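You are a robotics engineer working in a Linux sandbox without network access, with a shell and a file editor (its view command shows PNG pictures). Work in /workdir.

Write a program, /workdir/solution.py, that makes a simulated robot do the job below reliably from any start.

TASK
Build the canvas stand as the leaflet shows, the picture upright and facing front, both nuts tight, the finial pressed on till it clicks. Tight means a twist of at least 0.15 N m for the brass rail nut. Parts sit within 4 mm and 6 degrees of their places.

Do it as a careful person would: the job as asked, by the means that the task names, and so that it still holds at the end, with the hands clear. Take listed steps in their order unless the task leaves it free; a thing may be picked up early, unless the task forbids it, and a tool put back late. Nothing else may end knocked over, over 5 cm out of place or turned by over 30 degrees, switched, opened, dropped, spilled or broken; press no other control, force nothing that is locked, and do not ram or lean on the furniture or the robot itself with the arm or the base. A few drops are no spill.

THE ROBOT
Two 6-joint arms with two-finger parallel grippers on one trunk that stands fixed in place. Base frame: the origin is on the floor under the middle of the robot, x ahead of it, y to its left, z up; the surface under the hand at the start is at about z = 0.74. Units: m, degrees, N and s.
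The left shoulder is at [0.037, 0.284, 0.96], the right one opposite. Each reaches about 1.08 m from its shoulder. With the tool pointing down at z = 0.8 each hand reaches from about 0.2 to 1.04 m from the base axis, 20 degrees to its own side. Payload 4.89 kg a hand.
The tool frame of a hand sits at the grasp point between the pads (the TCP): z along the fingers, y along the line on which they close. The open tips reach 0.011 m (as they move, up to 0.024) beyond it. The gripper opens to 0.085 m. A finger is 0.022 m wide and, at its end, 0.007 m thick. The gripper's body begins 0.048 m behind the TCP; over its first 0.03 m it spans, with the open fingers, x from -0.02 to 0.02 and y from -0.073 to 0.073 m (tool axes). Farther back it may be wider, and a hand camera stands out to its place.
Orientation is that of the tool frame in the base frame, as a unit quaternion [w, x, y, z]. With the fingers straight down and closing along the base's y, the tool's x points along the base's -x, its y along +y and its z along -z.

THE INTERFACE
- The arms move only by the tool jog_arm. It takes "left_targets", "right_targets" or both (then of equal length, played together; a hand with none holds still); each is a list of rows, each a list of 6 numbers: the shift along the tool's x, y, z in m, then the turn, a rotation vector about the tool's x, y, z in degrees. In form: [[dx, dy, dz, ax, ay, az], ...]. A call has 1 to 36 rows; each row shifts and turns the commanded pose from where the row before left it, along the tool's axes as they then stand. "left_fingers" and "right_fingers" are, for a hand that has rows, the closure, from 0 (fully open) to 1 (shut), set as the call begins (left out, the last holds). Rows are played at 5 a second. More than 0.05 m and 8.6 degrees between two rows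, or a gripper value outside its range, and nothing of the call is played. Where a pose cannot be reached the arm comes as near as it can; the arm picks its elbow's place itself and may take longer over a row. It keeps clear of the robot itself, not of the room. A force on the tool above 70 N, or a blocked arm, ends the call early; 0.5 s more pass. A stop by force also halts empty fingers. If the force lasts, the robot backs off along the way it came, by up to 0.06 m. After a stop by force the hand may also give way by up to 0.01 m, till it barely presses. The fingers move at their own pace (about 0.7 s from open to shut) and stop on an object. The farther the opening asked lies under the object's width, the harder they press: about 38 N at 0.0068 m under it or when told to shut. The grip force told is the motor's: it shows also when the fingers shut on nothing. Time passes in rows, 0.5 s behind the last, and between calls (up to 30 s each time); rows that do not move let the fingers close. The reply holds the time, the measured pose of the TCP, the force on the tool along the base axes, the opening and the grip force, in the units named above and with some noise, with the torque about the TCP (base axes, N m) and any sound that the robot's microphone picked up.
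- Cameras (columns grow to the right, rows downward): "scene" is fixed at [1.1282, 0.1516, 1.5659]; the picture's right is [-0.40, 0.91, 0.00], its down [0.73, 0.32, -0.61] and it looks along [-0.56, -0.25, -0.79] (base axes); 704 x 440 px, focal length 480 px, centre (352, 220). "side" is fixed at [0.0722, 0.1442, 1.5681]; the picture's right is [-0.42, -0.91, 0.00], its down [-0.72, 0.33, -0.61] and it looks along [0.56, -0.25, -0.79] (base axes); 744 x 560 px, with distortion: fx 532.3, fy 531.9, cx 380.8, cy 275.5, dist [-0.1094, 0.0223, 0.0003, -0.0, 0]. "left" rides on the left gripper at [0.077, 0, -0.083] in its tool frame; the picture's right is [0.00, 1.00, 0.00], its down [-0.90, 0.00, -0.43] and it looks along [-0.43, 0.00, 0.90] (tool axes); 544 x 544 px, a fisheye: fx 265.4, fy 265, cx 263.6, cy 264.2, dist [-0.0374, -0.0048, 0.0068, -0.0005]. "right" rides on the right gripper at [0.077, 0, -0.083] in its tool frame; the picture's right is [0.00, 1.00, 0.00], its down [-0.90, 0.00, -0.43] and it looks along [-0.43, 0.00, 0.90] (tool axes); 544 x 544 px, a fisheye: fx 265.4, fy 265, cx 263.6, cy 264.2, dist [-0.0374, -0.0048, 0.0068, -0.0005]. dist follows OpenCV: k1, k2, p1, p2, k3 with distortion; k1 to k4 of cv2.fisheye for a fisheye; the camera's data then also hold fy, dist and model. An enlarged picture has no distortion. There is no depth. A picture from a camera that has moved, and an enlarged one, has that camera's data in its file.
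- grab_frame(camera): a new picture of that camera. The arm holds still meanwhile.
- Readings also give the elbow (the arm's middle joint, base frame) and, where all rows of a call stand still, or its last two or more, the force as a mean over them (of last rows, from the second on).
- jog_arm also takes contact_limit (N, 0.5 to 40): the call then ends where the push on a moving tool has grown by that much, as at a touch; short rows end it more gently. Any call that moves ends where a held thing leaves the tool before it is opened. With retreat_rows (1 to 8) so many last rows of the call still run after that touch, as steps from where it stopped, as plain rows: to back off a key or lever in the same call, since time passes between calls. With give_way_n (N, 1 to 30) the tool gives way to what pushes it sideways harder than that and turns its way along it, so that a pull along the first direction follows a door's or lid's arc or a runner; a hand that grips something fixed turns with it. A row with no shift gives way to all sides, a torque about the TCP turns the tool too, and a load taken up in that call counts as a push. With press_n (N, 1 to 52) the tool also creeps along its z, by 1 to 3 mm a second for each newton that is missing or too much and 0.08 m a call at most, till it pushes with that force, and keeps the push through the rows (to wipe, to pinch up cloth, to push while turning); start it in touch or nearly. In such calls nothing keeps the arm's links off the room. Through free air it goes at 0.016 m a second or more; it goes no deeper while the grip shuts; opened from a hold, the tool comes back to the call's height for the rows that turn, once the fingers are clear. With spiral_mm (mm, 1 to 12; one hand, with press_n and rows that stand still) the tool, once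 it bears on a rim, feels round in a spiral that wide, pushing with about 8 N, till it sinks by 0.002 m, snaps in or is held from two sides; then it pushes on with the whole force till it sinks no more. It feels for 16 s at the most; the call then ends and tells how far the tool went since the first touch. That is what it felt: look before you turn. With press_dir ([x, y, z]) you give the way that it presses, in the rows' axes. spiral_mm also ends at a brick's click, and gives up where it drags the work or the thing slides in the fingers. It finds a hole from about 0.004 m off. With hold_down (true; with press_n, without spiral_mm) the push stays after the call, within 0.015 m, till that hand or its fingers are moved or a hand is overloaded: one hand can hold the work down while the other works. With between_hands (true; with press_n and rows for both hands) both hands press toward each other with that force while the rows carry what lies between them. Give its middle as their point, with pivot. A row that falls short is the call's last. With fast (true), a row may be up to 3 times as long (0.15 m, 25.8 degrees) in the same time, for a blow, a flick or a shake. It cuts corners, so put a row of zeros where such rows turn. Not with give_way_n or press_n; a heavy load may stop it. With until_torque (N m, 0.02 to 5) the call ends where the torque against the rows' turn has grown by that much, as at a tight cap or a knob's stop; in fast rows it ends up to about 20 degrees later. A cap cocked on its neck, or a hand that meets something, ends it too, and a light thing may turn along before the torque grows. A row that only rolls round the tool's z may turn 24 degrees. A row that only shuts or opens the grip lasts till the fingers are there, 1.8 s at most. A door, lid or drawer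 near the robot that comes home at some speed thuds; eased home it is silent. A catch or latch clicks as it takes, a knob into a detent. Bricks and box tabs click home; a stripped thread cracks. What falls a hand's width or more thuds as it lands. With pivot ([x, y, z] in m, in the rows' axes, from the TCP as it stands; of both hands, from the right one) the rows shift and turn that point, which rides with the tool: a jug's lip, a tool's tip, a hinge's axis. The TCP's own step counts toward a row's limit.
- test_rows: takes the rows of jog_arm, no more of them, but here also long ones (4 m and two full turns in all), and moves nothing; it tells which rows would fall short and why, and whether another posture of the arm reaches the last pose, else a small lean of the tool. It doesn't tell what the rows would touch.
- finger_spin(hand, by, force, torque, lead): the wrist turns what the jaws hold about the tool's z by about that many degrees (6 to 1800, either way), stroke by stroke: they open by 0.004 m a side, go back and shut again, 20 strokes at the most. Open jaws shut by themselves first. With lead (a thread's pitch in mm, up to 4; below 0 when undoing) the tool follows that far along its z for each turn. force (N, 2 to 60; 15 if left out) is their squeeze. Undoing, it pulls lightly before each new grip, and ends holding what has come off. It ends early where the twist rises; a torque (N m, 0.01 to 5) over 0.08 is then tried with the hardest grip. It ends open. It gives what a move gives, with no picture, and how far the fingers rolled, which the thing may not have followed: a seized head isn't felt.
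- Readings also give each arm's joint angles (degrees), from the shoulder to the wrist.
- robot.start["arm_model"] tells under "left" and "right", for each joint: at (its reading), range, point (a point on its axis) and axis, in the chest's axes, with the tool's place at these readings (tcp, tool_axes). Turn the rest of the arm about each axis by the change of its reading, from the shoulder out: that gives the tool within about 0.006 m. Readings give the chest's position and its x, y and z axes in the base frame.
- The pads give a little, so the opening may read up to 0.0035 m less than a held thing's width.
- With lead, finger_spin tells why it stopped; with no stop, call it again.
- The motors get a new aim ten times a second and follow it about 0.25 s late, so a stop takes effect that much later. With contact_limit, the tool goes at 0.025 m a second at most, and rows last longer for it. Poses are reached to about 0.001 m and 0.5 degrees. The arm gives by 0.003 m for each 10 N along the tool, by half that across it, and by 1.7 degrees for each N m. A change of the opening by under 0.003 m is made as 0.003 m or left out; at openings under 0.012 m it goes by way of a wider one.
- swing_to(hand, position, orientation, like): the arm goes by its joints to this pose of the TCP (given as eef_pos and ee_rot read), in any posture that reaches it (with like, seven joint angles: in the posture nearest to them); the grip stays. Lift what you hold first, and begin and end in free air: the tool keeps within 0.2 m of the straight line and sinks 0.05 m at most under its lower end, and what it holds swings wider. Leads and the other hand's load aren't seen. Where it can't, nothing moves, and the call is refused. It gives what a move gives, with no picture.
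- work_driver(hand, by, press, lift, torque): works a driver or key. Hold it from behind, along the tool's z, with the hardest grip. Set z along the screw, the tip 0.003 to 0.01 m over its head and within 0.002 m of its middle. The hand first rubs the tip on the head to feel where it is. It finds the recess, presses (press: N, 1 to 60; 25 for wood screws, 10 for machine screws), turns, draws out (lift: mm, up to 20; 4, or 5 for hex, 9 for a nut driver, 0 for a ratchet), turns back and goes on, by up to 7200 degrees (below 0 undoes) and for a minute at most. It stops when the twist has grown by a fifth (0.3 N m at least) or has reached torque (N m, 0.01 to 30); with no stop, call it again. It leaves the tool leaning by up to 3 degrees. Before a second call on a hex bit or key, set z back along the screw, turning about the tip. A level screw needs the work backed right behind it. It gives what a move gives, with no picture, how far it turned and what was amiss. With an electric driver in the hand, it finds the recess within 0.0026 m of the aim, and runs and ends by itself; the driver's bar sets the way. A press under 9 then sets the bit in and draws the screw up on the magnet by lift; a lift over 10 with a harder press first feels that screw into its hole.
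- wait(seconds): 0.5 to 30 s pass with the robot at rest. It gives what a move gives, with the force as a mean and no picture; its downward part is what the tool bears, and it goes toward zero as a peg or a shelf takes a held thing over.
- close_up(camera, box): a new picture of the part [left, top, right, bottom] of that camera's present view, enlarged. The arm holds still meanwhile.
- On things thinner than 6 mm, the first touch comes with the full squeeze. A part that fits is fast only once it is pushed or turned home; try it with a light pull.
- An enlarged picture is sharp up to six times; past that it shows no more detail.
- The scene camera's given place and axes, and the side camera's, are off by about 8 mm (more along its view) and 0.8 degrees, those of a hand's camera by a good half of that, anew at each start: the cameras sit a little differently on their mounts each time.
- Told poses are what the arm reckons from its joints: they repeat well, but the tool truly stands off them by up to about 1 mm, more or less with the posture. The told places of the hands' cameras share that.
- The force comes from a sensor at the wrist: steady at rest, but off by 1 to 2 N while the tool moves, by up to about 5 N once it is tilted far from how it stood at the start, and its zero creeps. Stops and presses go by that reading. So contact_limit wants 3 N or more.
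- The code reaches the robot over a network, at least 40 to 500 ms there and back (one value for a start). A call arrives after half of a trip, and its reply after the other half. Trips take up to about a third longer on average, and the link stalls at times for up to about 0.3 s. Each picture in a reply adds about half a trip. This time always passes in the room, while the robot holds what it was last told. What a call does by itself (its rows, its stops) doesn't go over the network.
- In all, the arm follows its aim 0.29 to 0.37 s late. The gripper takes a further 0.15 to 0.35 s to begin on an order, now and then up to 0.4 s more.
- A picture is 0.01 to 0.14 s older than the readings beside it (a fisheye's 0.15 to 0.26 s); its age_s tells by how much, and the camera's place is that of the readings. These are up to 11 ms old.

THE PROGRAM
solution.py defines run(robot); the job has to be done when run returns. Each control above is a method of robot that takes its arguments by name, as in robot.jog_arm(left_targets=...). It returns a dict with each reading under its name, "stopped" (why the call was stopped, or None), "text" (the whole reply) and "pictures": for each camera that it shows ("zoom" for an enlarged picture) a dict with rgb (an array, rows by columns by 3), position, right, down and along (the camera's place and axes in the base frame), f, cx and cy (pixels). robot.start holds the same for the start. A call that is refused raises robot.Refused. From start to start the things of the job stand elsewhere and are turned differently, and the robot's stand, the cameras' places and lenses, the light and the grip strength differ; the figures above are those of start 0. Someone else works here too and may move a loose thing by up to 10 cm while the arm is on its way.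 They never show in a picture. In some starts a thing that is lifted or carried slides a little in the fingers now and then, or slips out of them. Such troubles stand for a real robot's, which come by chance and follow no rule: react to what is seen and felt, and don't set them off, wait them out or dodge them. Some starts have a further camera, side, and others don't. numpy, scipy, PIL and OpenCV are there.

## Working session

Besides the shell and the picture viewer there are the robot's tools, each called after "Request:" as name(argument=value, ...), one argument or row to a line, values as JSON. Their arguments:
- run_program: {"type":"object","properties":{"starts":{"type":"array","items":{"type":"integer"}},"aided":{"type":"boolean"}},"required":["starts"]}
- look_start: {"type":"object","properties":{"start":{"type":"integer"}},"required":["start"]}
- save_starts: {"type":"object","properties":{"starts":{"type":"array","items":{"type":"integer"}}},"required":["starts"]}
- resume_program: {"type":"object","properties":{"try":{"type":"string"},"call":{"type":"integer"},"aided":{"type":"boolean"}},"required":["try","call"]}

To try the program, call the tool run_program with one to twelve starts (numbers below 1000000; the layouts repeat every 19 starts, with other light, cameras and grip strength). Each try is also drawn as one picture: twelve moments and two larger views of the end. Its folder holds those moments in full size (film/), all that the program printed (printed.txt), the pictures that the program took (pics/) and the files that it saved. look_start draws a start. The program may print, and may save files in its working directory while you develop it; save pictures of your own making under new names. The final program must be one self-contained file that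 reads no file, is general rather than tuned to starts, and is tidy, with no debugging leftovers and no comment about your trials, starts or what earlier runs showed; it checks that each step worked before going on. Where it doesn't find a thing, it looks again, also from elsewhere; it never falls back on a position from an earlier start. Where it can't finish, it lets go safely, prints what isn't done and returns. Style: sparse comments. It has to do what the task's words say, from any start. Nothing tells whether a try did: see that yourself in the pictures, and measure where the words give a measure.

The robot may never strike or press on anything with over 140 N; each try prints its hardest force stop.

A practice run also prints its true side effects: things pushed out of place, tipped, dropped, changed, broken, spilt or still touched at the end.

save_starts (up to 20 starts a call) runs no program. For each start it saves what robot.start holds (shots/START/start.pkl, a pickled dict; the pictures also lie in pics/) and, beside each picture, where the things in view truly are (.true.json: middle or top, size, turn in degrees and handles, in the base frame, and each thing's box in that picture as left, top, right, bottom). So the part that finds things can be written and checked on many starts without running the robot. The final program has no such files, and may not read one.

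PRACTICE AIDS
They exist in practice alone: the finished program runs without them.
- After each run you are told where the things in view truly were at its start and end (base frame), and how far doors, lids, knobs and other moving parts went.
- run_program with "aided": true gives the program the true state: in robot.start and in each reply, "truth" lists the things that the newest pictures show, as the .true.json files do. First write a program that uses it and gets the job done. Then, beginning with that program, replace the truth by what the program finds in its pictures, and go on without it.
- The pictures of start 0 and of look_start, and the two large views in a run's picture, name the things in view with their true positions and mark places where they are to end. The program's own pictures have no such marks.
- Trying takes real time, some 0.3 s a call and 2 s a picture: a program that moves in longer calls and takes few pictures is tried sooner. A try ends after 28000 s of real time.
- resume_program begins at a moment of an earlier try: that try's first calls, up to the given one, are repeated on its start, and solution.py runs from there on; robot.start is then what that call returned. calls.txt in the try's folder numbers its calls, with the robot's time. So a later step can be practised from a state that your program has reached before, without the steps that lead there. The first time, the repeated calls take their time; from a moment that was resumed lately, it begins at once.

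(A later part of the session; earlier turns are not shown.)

Request:
run_program(
  starts=[1007,1008,1010,1011,1013,1014,1020,1017,1021,1024,1023,1009],
)

```text
start 1007: the program ran to its end; ended at 1416 s after 542 calls; force stops 0; side effects: none; picture: runs/027_start1007/film.png
truly, at the start (base frame, m): easel foot middle [0.594, -0.184, 0.767], turned -178.0 degrees; easel upright middle [0.741, -0.134, 0.747], turned 175.0 degrees; ledge peg middle [0.665, -0.021, 0.758], turned 99.0 degrees; easel upright middle [0.795, -0.171, 0.747], turned -176.0 degrees; ledge peg middle [0.49, 0.024, 0.758], turned 22.0 degrees; canvas ledge middle [0.406, -0.16, 0.751], turned -90.0 degrees; easel top rail middle [0.915, -0.095, 0.747], turned 84.0 degrees; easel mast middle [0.839, -0.168, 0.746], turned 180.0 degrees; little sunset canvas middle [0.31, -0.187, 0.838], turned 65.0 degrees; canvas clamp middle [0.299, -0.039, 0.752], turned -119.0 degrees; blue dipper pot middle [0.404, -0.01, 0.765], turned -62.0 degrees; brass rail nut middle [0.626, -0.018, 0.747], turned -102.0 degrees; brass rail nut middle [0.55, -0.034, 0.747], turned 113.0 degrees; mast finial middle [0.47, -0.05, 0.752], turned -63.0 degrees; leaflet middle [0.6, -0.39, 0.873], turned -180.0 degrees; leaflet middle [0.555, -0.589, 0.873], turned 0.0 degrees
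truly, at the end (base frame, m): easel foot middle [0.594, -0.185, 0.767], turned -178.0 degrees; easel upright middle [0.678, -0.229, 0.865], turned -178.0 degrees; ledge peg middle [0.513, -0.217, 0.814], turned -180.0 degrees; easel upright middle [0.513, -0.234, 0.865], turned -178.0 degrees; ledge peg middle [0.677, -0.212, 0.814], turned -5.0 degrees; canvas ledge middle [0.594, -0.212, 0.833], turned -178.0 degrees; easel top rail middle [0.596, -0.249, 0.95], turned -178.0 degrees; easel mast middle [0.596, -0.24, 0.908], turned -178.0 degrees; little sunset canvas middle [0.595, -0.221, 0.927], turned -178.0 degrees; canvas clamp middle [0.597, -0.248, 1.019], turned -178.0 degrees; blue dipper pot middle [0.592, -0.129, 0.781], turned 120.0 degrees; brass rail nut middle [0.678, -0.247, 0.965], turned -4.0 degrees; brass rail nut middle [0.514, -0.253, 0.965], turned -106.0 degrees; mast finial middle [0.597, -0.268, 1.057], turned 119.0 degrees; leaflet middle [0.555, -0.589, 0.873], turned 0.0 degrees
truly, parts that move: brown carton right bottom flap turns from 90 (shut) to 0 (open) degrees: -0 at the start, -0 to -0 on the way, -0 at the end
[1407 c540] The canvas stand is built.
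1415.7 calls 542 cpu 156 wall 2543

start 1008: the program ran to its end; ended at 1638 s after 696 calls; force stops 0; side effects: none; picture: runs/027_start1008/film.png
truly, at the start (base frame, m): easel foot middle [0.653, -0.158, 0.767], turned 175.0 degrees; easel upright middle [0.8, -0.155, 0.747], turned -180.0 degrees; ledge peg middle [0.497, 0.011, 0.758], turned 74.0 degrees; easel upright middle [0.848, -0.143, 0.747], turned 178.0 degrees; ledge peg middle [0.384, -0.059, 0.758], turned -115.0 degrees; canvas ledge middle [0.482, -0.165, 0.751], turned -96.0 degrees; easel top rail middle [0.983, -0.246, 0.747], turned 81.0 degrees; easel mast middle [0.915, -0.173, 0.746], turned -178.0 degrees; little sunset canvas middle [0.363, -0.256, 0.838], turned 90.0 degrees; canvas clamp middle [0.388, -0.129, 0.752], turned 106.0 degrees; blue dipper pot middle [0.325, 0.008, 0.765], turned -80.0 degrees; brass rail nut middle [0.683, -0.018, 0.747], turned -39.0 degrees; brass rail nut middle [0.598, -0.02, 0.747], turned 72.0 degrees; mast finial middle [0.542, -0.025, 0.752], turned 90.0 degrees; leaflet middle [0.65, -0.39, 0.873], turned -180.0 degrees; leaflet middle [0.605, -0.589, 0.873], turned 0.0 degrees
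truly, at the end (base frame, m): easel foot middle [0.652, -0.16, 0.767], turned 175.0 degrees; easel upright middle [0.567, -0.198, 0.865], turned 174.0 degrees; ledge peg middle [0.731, -0.196, 0.814], turned -29.0 degrees; easel upright middle [0.73, -0.213, 0.865], turned 174.0 degrees; ledge peg middle [0.568, -0.18, 0.814], turned 152.0 degrees; canvas ledge middle [0.65, -0.186, 0.833], turned 175.0 degrees; easel top rail middle [0.646, -0.222, 0.951], turned -5.0 degrees; easel mast middle [0.647, -0.213, 0.909], turned 175.0 degrees; little sunset canvas middle [0.65, -0.195, 0.927], turned 175.0 degrees; canvas clamp middle [0.647, -0.221, 1.02], turned 175.0 degrees; blue dipper pot middle [0.658, -0.104, 0.781], turned 5.0 degrees; brass rail nut middle [0.565, -0.216, 0.965], turned -56.0 degrees; brass rail nut middle [0.728, -0.231, 0.965], turned 121.0 degrees; mast finial middle [0.644, -0.241, 1.057], turned 137.0 degrees; leaflet middle [0.605, -0.589, 0.873], turned 0.0 degrees
truly, parts that move: brown carton right wall turns from 90 (shut) to 0 (open) degrees: 2 at the start, 2 to 2 on the way, 2 at the end
[1475 c624] Setback: the finial does not go in
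[1509 c635] Setback: the finial is not where it was
[1630 c694] The canvas stand is built.
1638.2 calls 696 cpu 213 wall 2901

start 1010: the program ran to its end; ended at 1461 s after 576 calls; force stops 0; side effects: none; picture: runs/027_start1010/film.png
truly, at the start (base frame, m): easel foot middle [0.589, 0.021, 0.767], turned -176.0 degrees; easel upright middle [0.751, 0.046, 0.747], turned 178.0 degrees; ledge peg middle [0.71, 0.15, 0.758], turned 154.0 degrees; easel upright middle [0.795, 0.064, 0.747], turned 179.0 degrees; ledge peg middle [0.667, 0.203, 0.758], turned 127.0 degrees; canvas ledge middle [0.408, 0.055, 0.751], turned -92.0 degrees; easel top rail middle [0.933, 0.116, 0.747], turned -88.0 degrees; easel mast middle [0.852, 0.066, 0.746], turned -177.0 degrees; little sunset canvas middle [0.304, -0.009, 0.838], turned 76.0 degrees; canvas clamp middle [0.312, 0.106, 0.752], turned -102.0 degrees; blue dipper pot middle [0.29, 0.186, 0.765], turned -122.0 degrees; brass rail nut middle [0.618, 0.198, 0.747], turned 148.0 degrees; brass rail nut middle [0.559, 0.188, 0.747], turned 71.0 degrees; mast finial middle [0.495, 0.185, 0.752], turned -155.0 degrees; leaflet middle [0.6, -0.191, 0.873], turned -180.0 degrees; leaflet middle [0.555, -0.389, 0.873], turned 0.0 degrees
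truly, at the end (base frame, m): easel foot middle [0.589, 0.02, 0.767], turned -176.0 degrees; easel upright middle [0.675, -0.019, 0.865], turned -177.0 degrees; ledge peg middle [0.51, -0.015, 0.814], turned -19.0 degrees; easel upright middle [0.511, -0.032, 0.865], turned -177.0 degrees; ledge peg middle [0.674, -0.002, 0.814], turned -19.0 degrees; canvas ledge middle [0.591, -0.007, 0.833], turned -176.0 degrees; easel top rail middle [0.594, -0.042, 0.951], turned 4.0 degrees; easel mast middle [0.593, -0.034, 0.909], turned 4.0 degrees; little sunset canvas middle [0.592, -0.015, 0.928], turned -176.0 degrees; canvas clamp middle [0.594, -0.041, 1.02], turned -176.0 degrees; blue dipper pot middle [0.585, 0.076, 0.781], turned 62.0 degrees; brass rail nut middle [0.512, -0.049, 0.965], turned -132.0 degrees; brass rail nut middle [0.676, -0.037, 0.965], turned 75.0 degrees; mast finial middle [0.595, -0.061, 1.057], turned -60.0 degrees
truly, parts that move: brown carton right bottom flap turns from 90 (shut) to 0 (open) degrees: -0 at the start, -0 to -0 on the way, -0 at the end
[281 c120] Setback: the part left the fingers
[1055 c358] Setback: the part left the fingers
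[1451 c574] The canvas stand is built.
1460.9 calls 576 cpu 179 wall 2561

start 1011: the program ran to its end; ended at 1502 s after 543 calls; force stops 0; side effects: none; picture: runs/027_start1011/film.png
truly, at the start (base frame, m): easel foot middle [0.532, -0.162, 0.767], turned 175.0 degrees; easel upright middle [0.683, -0.13, 0.747], turned -177.0 degrees; ledge peg middle [0.74, -0.008, 0.758], turned -125.0 degrees; easel upright middle [0.734, -0.157, 0.747], turned -180.0 degrees; ledge peg middle [0.619, -0.01, 0.758], turned -42.0 degrees; canvas ledge middle [0.346, -0.141, 0.751], turned -84.0 degrees; easel top rail middle [0.88, -0.105, 0.747], turned 93.0 degrees; easel mast middle [0.798, -0.183, 0.746], turned 178.0 degrees; little sunset canvas middle [0.255, -0.322, 0.838], turned 107.0 degrees; canvas clamp middle [0.22, -0.119, 0.752], turned -84.0 degrees; blue dipper pot middle [0.237, -0.03, 0.765], turned 158.0 degrees; brass rail nut middle [0.55, -0.016, 0.747], turned -86.0 degrees; brass rail nut middle [0.5, 0.003, 0.747], turned 76.0 degrees; mast finial middle [0.432, -0.033, 0.752], turned 98.0 degrees; leaflet middle [0.551, -0.382, 0.873], turned 179.0 degrees; leaflet middle [0.505, -0.589, 0.873], turned 0.0 degrees
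truly, at the end (base frame, m): easel foot middle [0.532, -0.163, 0.767], turned 175.0 degrees; easel upright middle [0.61, -0.216, 0.865], turned 175.0 degrees; ledge peg middle [0.611, -0.2, 0.814], turned 173.0 degrees; easel upright middle [0.446, -0.203, 0.865], turned 175.0 degrees; ledge peg middle [0.448, -0.186, 0.814], turned -7.0 degrees; canvas ledge middle [0.53, -0.191, 0.833], turned 175.0 degrees; easel top rail middle [0.526, -0.227, 0.95], turned -5.0 degrees; easel mast middle [0.527, -0.218, 0.908], turned 175.0 degrees; little sunset canvas middle [0.527, -0.199, 0.927], turned 175.0 degrees; canvas clamp middle [0.527, -0.226, 1.019], turned 175.0 degrees; blue dipper pot middle [0.537, -0.107, 0.781], turned -72.0 degrees; brass rail nut middle [0.445, -0.222, 0.965], turned -67.0 degrees; brass rail nut middle [0.608, -0.235, 0.965], turned -142.0 degrees; mast finial middle [0.525, -0.246, 1.057], turned 149.0 degrees; leaflet middle [0.505, -0.589, 0.873], turned 0.0 degrees
truly, parts that move: brown carton right wall turns from 90 (shut) to 0 (open) degrees: 2 at the start, 2 to 2 on the way, 2 at the end
[1297 c458] Setback: the part left the fingers
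[1493 c541] The canvas stand is built.
1502.0 calls 543 cpu 210 wall 2637

start 1013: the program ran to its end; ended at 1397 s after 540 calls; force stops 0; side effects: none; picture: runs/027_start1013/film.png
truly, at the start (base frame, m): easel foot middle [0.65, -0.02, 0.767], turned -180.0 degrees; easel upright middle [0.811, 0.035, 0.747], turned 178.0 degrees; ledge peg middle [0.698, 0.112, 0.758], turned 142.0 degrees; easel upright middle [0.856, 0.043, 0.747], turned -177.0 degrees; ledge peg middle [0.74, 0.117, 0.758], turned -157.0 degrees; canvas ledge middle [0.453, -0.023, 0.751], turned -94.0 degrees; easel top rail middle [0.964, 0.017, 0.747], turned -96.0 degrees; easel mast middle [0.905, -0.023, 0.746], turned -179.0 degrees; little sunset canvas middle [0.359, -0.14, 0.838], turned 77.0 degrees; canvas clamp middle [0.353, 0.009, 0.752], turned -174.0 degrees; blue dipper pot middle [0.351, 0.112, 0.765], turned 38.0 degrees; brass rail nut middle [0.652, 0.147, 0.747], turned 17.0 degrees; brass rail nut middle [0.562, 0.138, 0.747], turned 111.0 degrees; mast finial middle [0.478, 0.145, 0.752], turned 111.0 degrees; leaflet middle [0.65, -0.241, 0.873], turned -180.0 degrees; leaflet middle [0.605, -0.439, 0.873], turned 0.0 degrees
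truly, at the end (base frame, m): easel foot middle [0.65, -0.022, 0.767], turned -180.0 degrees; easel upright middle [0.732, -0.067, 0.865], turned 179.0 degrees; ledge peg middle [0.568, -0.051, 0.814], turned 178.0 degrees; easel upright middle [0.568, -0.068, 0.865], turned 180.0 degrees; ledge peg middle [0.732, -0.05, 0.814], turned 157.0 degrees; canvas ledge middle [0.65, -0.049, 0.833], turned -180.0 degrees; easel top rail middle [0.65, -0.084, 0.951], turned 0.0 degrees; easel mast middle [0.65, -0.076, 0.909], turned 180.0 degrees; little sunset canvas middle [0.653, -0.057, 0.927], turned -180.0 degrees; canvas clamp middle [0.65, -0.083, 1.02], turned 180.0 degrees; blue dipper pot middle [0.65, 0.035, 0.781], turned -142.0 degrees; brass rail nut middle [0.732, -0.085, 0.965], turned 167.0 degrees; brass rail nut middle [0.568, -0.086, 0.965], turned -124.0 degrees; mast finial middle [0.65, -0.103, 1.057], turned -151.0 degrees
truly, parts that move: brown carton right bottom flap turns from 90 (shut) to 0 (open) degrees: -0 at the start, -0 to -0 on the way, -0 at the end
[464 c223] Setback: the rail is not where it was
[1387 c538] The canvas stand is built.
1396.8 calls 540 cpu 197 wall 2557

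start 1014: the program ran to its end; ended at 1325 s after 523 calls; force stops 0; side effects: none; picture: runs/027_start1014/film.png
truly, at the start (base frame, m): easel foot middle [0.644, -0.017, 0.767], turned -178.0 degrees; easel upright middle [0.8, -0.005, 0.747], turned -180.0 degrees; ledge peg middle [0.483, 0.12, 0.758], turned 146.0 degrees; easel upright middle [0.839, -0.003, 0.747], turned 178.0 degrees; ledge peg middle [0.447, 0.143, 0.758], turned 168.0 degrees; canvas ledge middle [0.455, -0.01, 0.751], turned -90.0 degrees; easel top rail middle [0.977, -0.071, 0.747], turned -80.0 degrees; easel mast middle [0.897, -0.004, 0.746], turned -176.0 degrees; little sunset canvas middle [0.359, -0.079, 0.838], turned 101.0 degrees; canvas clamp middle [0.367, 0.066, 0.752], turned -168.0 degrees; blue dipper pot middle [0.332, 0.138, 0.765], turned 93.0 degrees; brass rail nut middle [0.758, 0.13, 0.747], turned 75.0 degrees; brass rail nut middle [0.648, 0.135, 0.747], turned 122.0 degrees; mast finial middle [0.534, 0.124, 0.752], turned -50.0 degrees; leaflet middle [0.646, -0.228, 0.873], turned -179.0 degrees; leaflet middle [0.605, -0.439, 0.873], turned 0.0 degrees
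truly, at the end (base frame, m): easel foot middle [0.644, -0.018, 0.767], turned -178.0 degrees; easel upright middle [0.727, -0.061, 0.865], turned -179.0 degrees; ledge peg middle [0.563, -0.05, 0.814], turned -156.0 degrees; easel upright middle [0.563, -0.067, 0.865], turned -179.0 degrees; ledge peg middle [0.727, -0.045, 0.814], turned 158.0 degrees; canvas ledge middle [0.645, -0.045, 0.833], turned -178.0 degrees; easel top rail middle [0.646, -0.081, 0.951], turned 2.0 degrees; easel mast middle [0.646, -0.073, 0.909], turned -178.0 degrees; little sunset canvas middle [0.646, -0.053, 0.927], turned -178.0 degrees; canvas clamp middle [0.646, -0.08, 1.02], turned -178.0 degrees; blue dipper pot middle [0.643, 0.038, 0.781], turned 170.0 degrees; brass rail nut middle [0.564, -0.085, 0.965], turned 70.0 degrees; brass rail nut middle [0.728, -0.08, 0.965], turned 128.0 degrees; mast finial middle [0.647, -0.1, 1.057], turned -115.0 degrees
truly, parts that move: brown carton right wall turns from 90 (shut) to 0 (open) degrees: 2 at the start, 2 to 2 on the way, 2 at the end
[1316 c521] The canvas stand is built.
1325.3 calls 523 cpu 161 wall 2405

start 1020: the program ran to its end; ended at 1334 s after 537 calls; force stops 0; side effects: none; picture: runs/027_start1020/film.png
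truly, at the start (base frame, m): easel foot middle [0.653, 0.001, 0.767], turned -179.0 degrees; easel upright middle [0.809, 0.041, 0.747], turned 178.0 degrees; ledge peg middle [0.939, 0.153, 0.758], turned -149.0 degrees; easel upright middle [0.85, -0.005, 0.747], turned -180.0 degrees; ledge peg middle [0.514, 0.012, 0.758], turned -106.0 degrees; canvas ledge middle [0.455, -0.01, 0.751], turned -90.0 degrees; easel top rail middle [0.962, 0.003, 0.747], turned -102.0 degrees; easel mast middle [0.891, -0.017, 0.746], turned -180.0 degrees; little sunset canvas middle [0.356, -0.083, 0.838], turned 83.0 degrees; canvas clamp middle [0.504, 0.149, 0.752], turned 80.0 degrees; blue dipper pot middle [0.365, 0.079, 0.765], turned -26.0 degrees; brass rail nut middle [0.691, 0.128, 0.747], turned 109.0 degrees; brass rail nut middle [0.611, 0.157, 0.747], turned 88.0 degrees; mast finial middle [0.431, 0.126, 0.752], turned -86.0 degrees; leaflet middle [0.65, -0.241, 0.873], turned -180.0 degrees; slotted canvas block middle [0.356, -0.083, 0.756], turned -97.0 degrees
truly, at the end (base frame, m): easel foot middle [0.653, -0.001, 0.767], turned -179.0 degrees; easel upright middle [0.736, -0.045, 0.865], turned 179.0 degrees; ledge peg middle [0.736, -0.028, 0.814], turned 173.0 degrees; easel upright middle [0.572, -0.047, 0.865], turned 180.0 degrees; ledge peg middle [0.572, -0.03, 0.814], turned 22.0 degrees; canvas ledge middle [0.653, -0.027, 0.833], turned -179.0 degrees; easel top rail middle [0.653, -0.062, 0.951], turned -179.0 degrees; easel mast middle [0.654, -0.054, 0.909], turned -179.0 degrees; little sunset canvas middle [0.655, -0.035, 0.928], turned -179.0 degrees; canvas clamp middle [0.654, -0.062, 1.019], turned -179.0 degrees; blue dipper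 pot middle [0.653, 0.056, 0.781], turned 154.0 degrees; brass rail nut middle [0.572, -0.065, 0.965], turned 176.0 degrees; brass rail nut middle [0.736, -0.063, 0.965], turned -130.0 degrees; mast finial middle [0.654, -0.082, 1.057], turned -24.0 degrees
[1324 c535] The canvas stand is built.
1333.7 calls 537 cpu 158 wall 2451

start 1017: the simulator could not run this start; take another

start 1021: the program ran to its end; ended at 1568 s after 574 calls; force stops 0; side effects: none; picture: runs/027_start1021/film.png
truly, at the start (base frame, m): easel foot middle [0.629, -0.012, 0.767], turned 3.0 degrees; easel upright middle [0.812, -0.005, 0.747], turned -180.0 degrees; ledge peg middle [0.761, 0.109, 0.758], turned -131.0 degrees; easel upright middle [0.852, -0.022, 0.747], turned -177.0 degrees; ledge peg middle [0.578, 0.132, 0.758], turned -75.0 degrees; canvas ledge middle [0.469, -0.015, 0.751], turned -90.0 degrees; easel top rail middle [0.979, 0.042, 0.747], turned -82.0 degrees; easel mast middle [0.9, -0.04, 0.746], turned 179.0 degrees; little sunset canvas middle [0.373, -0.11, 0.838], turned 91.0 degrees; canvas clamp middle [0.372, 0.047, 0.752], turned -120.0 degrees; blue dipper pot middle [0.344, 0.147, 0.765], turned -138.0 degrees; brass rail nut middle [0.691, 0.135, 0.747], turned 81.0 degrees; brass rail nut middle [0.62, 0.139, 0.747], turned 98.0 degrees; mast finial middle [0.486, 0.136, 0.752], turned 1.0 degrees; leaflet middle [0.65, -0.241, 0.873], turned -180.0 degrees; leaflet middle [0.605, -0.439, 0.873], turned 0.0 degrees
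truly, at the end (base frame, m): easel foot middle [0.629, -0.011, 0.767], turned 3.0 degrees; easel upright middle [0.545, 0.031, 0.865], turned 2.0 degrees; ledge peg middle [0.546, 0.014, 0.814], turned -155.0 degrees; easel upright middle [0.709, 0.04, 0.865], turned -178.0 degrees; ledge peg middle [0.709, 0.022, 0.814], turned 0.0 degrees; canvas ledge middle [0.628, 0.016, 0.833], turned 3.0 degrees; easel top rail middle [0.627, 0.052, 0.951], turned 3.0 degrees; easel mast middle [0.627, 0.044, 0.909], turned 3.0 degrees; little sunset canvas middle [0.627, 0.025, 0.927], turned 3.0 degrees; canvas clamp middle [0.626, 0.051, 1.02], turned 3.0 degrees; blue dipper pot middle [0.633, -0.066, 0.781], turned 1.0 degrees; brass rail nut middle [0.708, 0.058, 0.965], turned 47.0 degrees; brass rail nut middle [0.544, 0.049, 0.965], turned 27.0 degrees; mast finial middle [0.625, 0.071, 1.057], turned 50.0 degrees
truly, parts that move: brown carton right bottom flap turns from 90 (shut) to 0 (open) degrees: -0 at the start, -0 to -0 on the way, -0 at the end
[273 c100] Setback: the upright is not where it was
[1111 c380] Setback: the part left the fingers
[1559 c572] The canvas stand is built.
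1567.6 calls 574 cpu 276 wall 2864

start 1024: the program ran to its end; ended at 1539 s after 599 calls; force stops 0; side effects: none; picture: runs/027_start1024/film.png
truly, at the start (base frame, m): easel foot middle [0.609, -0.083, 0.767], turned -4.0 degrees; easel upright middle [0.763, -0.039, 0.747], turned -178.0 degrees; ledge peg middle [0.662, 0.084, 0.758], turned -70.0 degrees; easel upright middle [0.8, -0.055, 0.747], turned -180.0 degrees; ledge peg middle [0.808, 0.103, 0.758], turned 12.0 degrees; canvas ledge middle [0.429, -0.07, 0.751], turned -96.0 degrees; easel top rail middle [0.9, -0.018, 0.747], turned 95.0 degrees; easel mast middle [0.85, -0.054, 0.746], turned -180.0 degrees; little sunset canvas middle [0.315, -0.173, 0.838], turned 90.0 degrees; canvas clamp middle [0.283, 0.072, 0.752], turned 109.0 degrees; blue dipper pot middle [0.425, 0.084, 0.765], turned 104.0 degrees; brass rail nut middle [0.62, 0.054, 0.747], turned -74.0 degrees; brass rail nut middle [0.537, 0.098, 0.747], turned -12.0 degrees; mast finial middle [0.517, 0.045, 0.752], turned 91.0 degrees; leaflet middle [0.6, -0.29, 0.873], turned -180.0 degrees; leaflet middle [0.555, -0.489, 0.873], turned 0.0 degrees
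truly, at the end (base frame, m): easel foot middle [0.609, -0.081, 0.767], turned -3.0 degrees; easel upright middle [0.53, -0.031, 0.865], turned -4.0 degrees; ledge peg middle [0.529, -0.048, 0.814], turned -27.0 degrees; easel upright middle [0.693, -0.04, 0.865], turned 176.0 degrees; ledge peg middle [0.693, -0.057, 0.814], turned 175.0 degrees; canvas ledge middle [0.611, -0.054, 0.833], turned -3.0 degrees; easel top rail middle [0.613, -0.019, 0.951], turned 177.0 degrees; easel mast middle [0.612, -0.027, 0.909], turned 177.0 degrees; little sunset canvas middle [0.611, -0.047, 0.928], turned -3.0 degrees; canvas clamp middle [0.613, -0.02, 1.019], turned -3.0 degrees; blue dipper pot middle [0.607, -0.136, 0.781], turned 101.0 degrees; brass rail nut middle [0.694, -0.022, 0.965], turned -130.0 degrees; brass rail nut middle [0.531, -0.013, 0.965], turned 157.0 degrees; mast finial middle [0.614, 0.0, 1.057], turned -28.0 degrees; leaflet middle [0.555, -0.489, 0.873], turned 0.0 degrees
truly, parts that move: brown carton right bottom flap turns from 90 (shut) to 0 (open) degrees: -0 at the start, -0 to -0 on the way, -0 at the end
[308 c127] Setback: the part left the fingers
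[434 c190] Setback: the part left the fingers
[1155 c399] Setback: the part left the fingers
[1313 c484] Setback: the clamp is not where it was
[1530 c597] The canvas stand is built.
1538.7 calls 599 cpu 220 wall 2780

start 1023: the program ran to its end; ended at 1419 s after 550 calls; force stops 0; side effects: none; picture: runs/027_start1023/film.png
truly, at the start (base frame, m): easel foot middle [0.626, -0.125, 0.767], turned -175.0 degrees; easel upright middle [0.773, -0.055, 0.747], turned 178.0 degrees; ledge peg middle [0.87, 0.043, 0.758], turned 14.0 degrees; easel upright middle [0.844, -0.105, 0.747], turned -169.0 degrees; ledge peg middle [0.55, 0.011, 0.758], turned -110.0 degrees; canvas ledge middle [0.456, -0.11, 0.751], turned -90.0 degrees; easel top rail middle [0.976, -0.118, 0.747], turned -80.0 degrees; easel mast middle [0.909, -0.179, 0.746], turned 179.0 degrees; little sunset canvas middle [0.369, -0.282, 0.838], turned 70.0 degrees; canvas clamp middle [0.35, -0.13, 0.752], turned -174.0 degrees; blue dipper pot middle [0.374, -0.027, 0.765], turned 167.0 degrees; brass rail nut middle [0.684, 0.034, 0.747], turned -86.0 degrees; brass rail nut middle [0.597, 0.014, 0.747], turned 104.0 degrees; mast finial middle [0.467, 0.029, 0.752], turned -71.0 degrees; leaflet middle [0.65, -0.34, 0.873], turned -180.0 degrees; leaflet middle [0.605, -0.539, 0.873], turned 0.0 degrees
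truly, at the end (base frame, m): easel foot middle [0.626, -0.126, 0.767], turned -175.0 degrees; easel upright middle [0.711, -0.165, 0.865], turned -176.0 degrees; ledge peg middle [0.547, -0.162, 0.814], turned 177.0 degrees; easel upright middle [0.548, -0.179, 0.865], turned -176.0 degrees; ledge peg middle [0.71, -0.148, 0.814], turned -178.0 degrees; canvas ledge middle [0.628, -0.153, 0.833], turned -175.0 degrees; easel top rail middle [0.63, -0.188, 0.951], turned 5.0 degrees; easel mast middle [0.63, -0.18, 0.909], turned -175.0 degrees; little sunset canvas middle [0.628, -0.161, 0.927], turned -175.0 degrees; canvas clamp middle [0.631, -0.188, 1.02], turned -175.0 degrees; blue dipper pot middle [0.622, -0.071, 0.781], turned -9.0 degrees; brass rail nut middle [0.55, -0.197, 0.965], turned -61.0 degrees; brass rail nut middle [0.713, -0.184, 0.965], turned 26.0 degrees; mast finial middle [0.632, -0.208, 1.057], turned -35.0 degrees; leaflet middle [0.605, -0.539, 0.873], turned 0.0 degrees
[1410 c548] The canvas stand is built.
1419.3 calls 550 cpu 164 wall 2461

start 1009: the program ran to its end; ended at 1445 s after 556 calls; force stops 0; side effects: none; picture: runs/027_start1009/film.png
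truly, at the start (base frame, m): easel foot middle [0.542, -0.127, 0.767], turned 179.0 degrees; easel upright middle [0.698, -0.057, 0.747], turned 174.0 degrees; ledge peg middle [0.644, 0.005, 0.758], turned -26.0 degrees; easel upright middle [0.75, -0.105, 0.747], turned -180.0 degrees; ledge peg middle [0.849, -0.249, 0.758], turned 70.0 degrees; canvas ledge middle [0.348, -0.049, 0.751], turned -93.0 degrees; easel top rail middle [0.876, -0.051, 0.747], turned 91.0 degrees; easel mast middle [0.795, -0.096, 0.746], turned -178.0 degrees; little sunset canvas middle [0.251, -0.232, 0.838], turned 119.0 degrees; canvas clamp middle [0.267, -0.042, 0.752], turned -98.0 degrees; blue dipper pot middle [0.246, 0.033, 0.765], turned -103.0 degrees; brass rail nut middle [0.58, 0.002, 0.747], turned 66.0 degrees; brass rail nut middle [0.52, 0.02, 0.747], turned -164.0 degrees; mast finial middle [0.441, 0.017, 0.752], turned 40.0 degrees; leaflet middle [0.55, -0.341, 0.873], turned -180.0 degrees; leaflet middle [0.505, -0.539, 0.873], turned 0.0 degrees
truly, at the end (base frame, m): easel foot middle [0.542, -0.129, 0.767], turned 179.0 degrees; easel upright middle [0.623, -0.177, 0.865], turned 178.0 degrees; ledge peg middle [0.624, -0.16, 0.814], turned -159.0 degrees; easel upright middle [0.46, -0.173, 0.865], turned 178.0 degrees; ledge peg middle [0.46, -0.156, 0.814], turned -4.0 degrees; canvas ledge middle [0.542, -0.156, 0.833], turned 179.0 degrees; easel top rail middle [0.54, -0.191, 0.951], turned -1.0 degrees; easel mast middle [0.541, -0.183, 0.909], turned 179.0 degrees; little sunset canvas middle [0.542, -0.165, 0.927], turned 179.0 degrees; canvas clamp middle [0.541, -0.191, 1.02], turned 179.0 degrees; blue dipper pot middle [0.544,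 -0.073, 0.781], turned 0.0 degrees; brass rail nut middle [0.459, -0.191, 0.965], turned 97.0 degrees; brass rail nut middle [0.623, -0.195, 0.965], turned -173.0 degrees; mast finial middle [0.54, -0.211, 1.057], turned -156.0 degrees; leaflet middle [0.505, -0.539, 0.873], turned 0.0 degrees
truly, parts that move: brown carton right wall turns from 90 (shut) to 0 (open) degrees: 2 at the start, 2 to 2 on the way, 2 at the end
[425 c194] Setback: the part left the fingers
[623 c281] Setback: the part left the fingers
[1092 c362] Setback: the part left the fingers
[1437 c554] The canvas stand is built.
1445.4 calls 556 cpu 198 wall 2556
```

```bash
cd /workdir; ls; ls runs | tail -15; wc -l src/*.py solution.py; diff -r src /tmp/src_026 && echo same
```

```text
dev
pics
runs
shots
solution.py
src
start0
025_start167
025_start169
025_start170
026_start165
027_start1007
027_start1008
027_start1009
027_start1010
027_start1011
027_start1013
027_start1014
027_start1020
027_start1021
027_start1023
027_start1024
   197 src/a_geometry.py
   372 src/b_parts.py
   234 src/c_arm.py
   321 src/d_vision.py
   292 src/e_cell.py
   260 src/f_plan.py
   483 src/g_job.py
  2332 solution.py
  4491 total
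same
```

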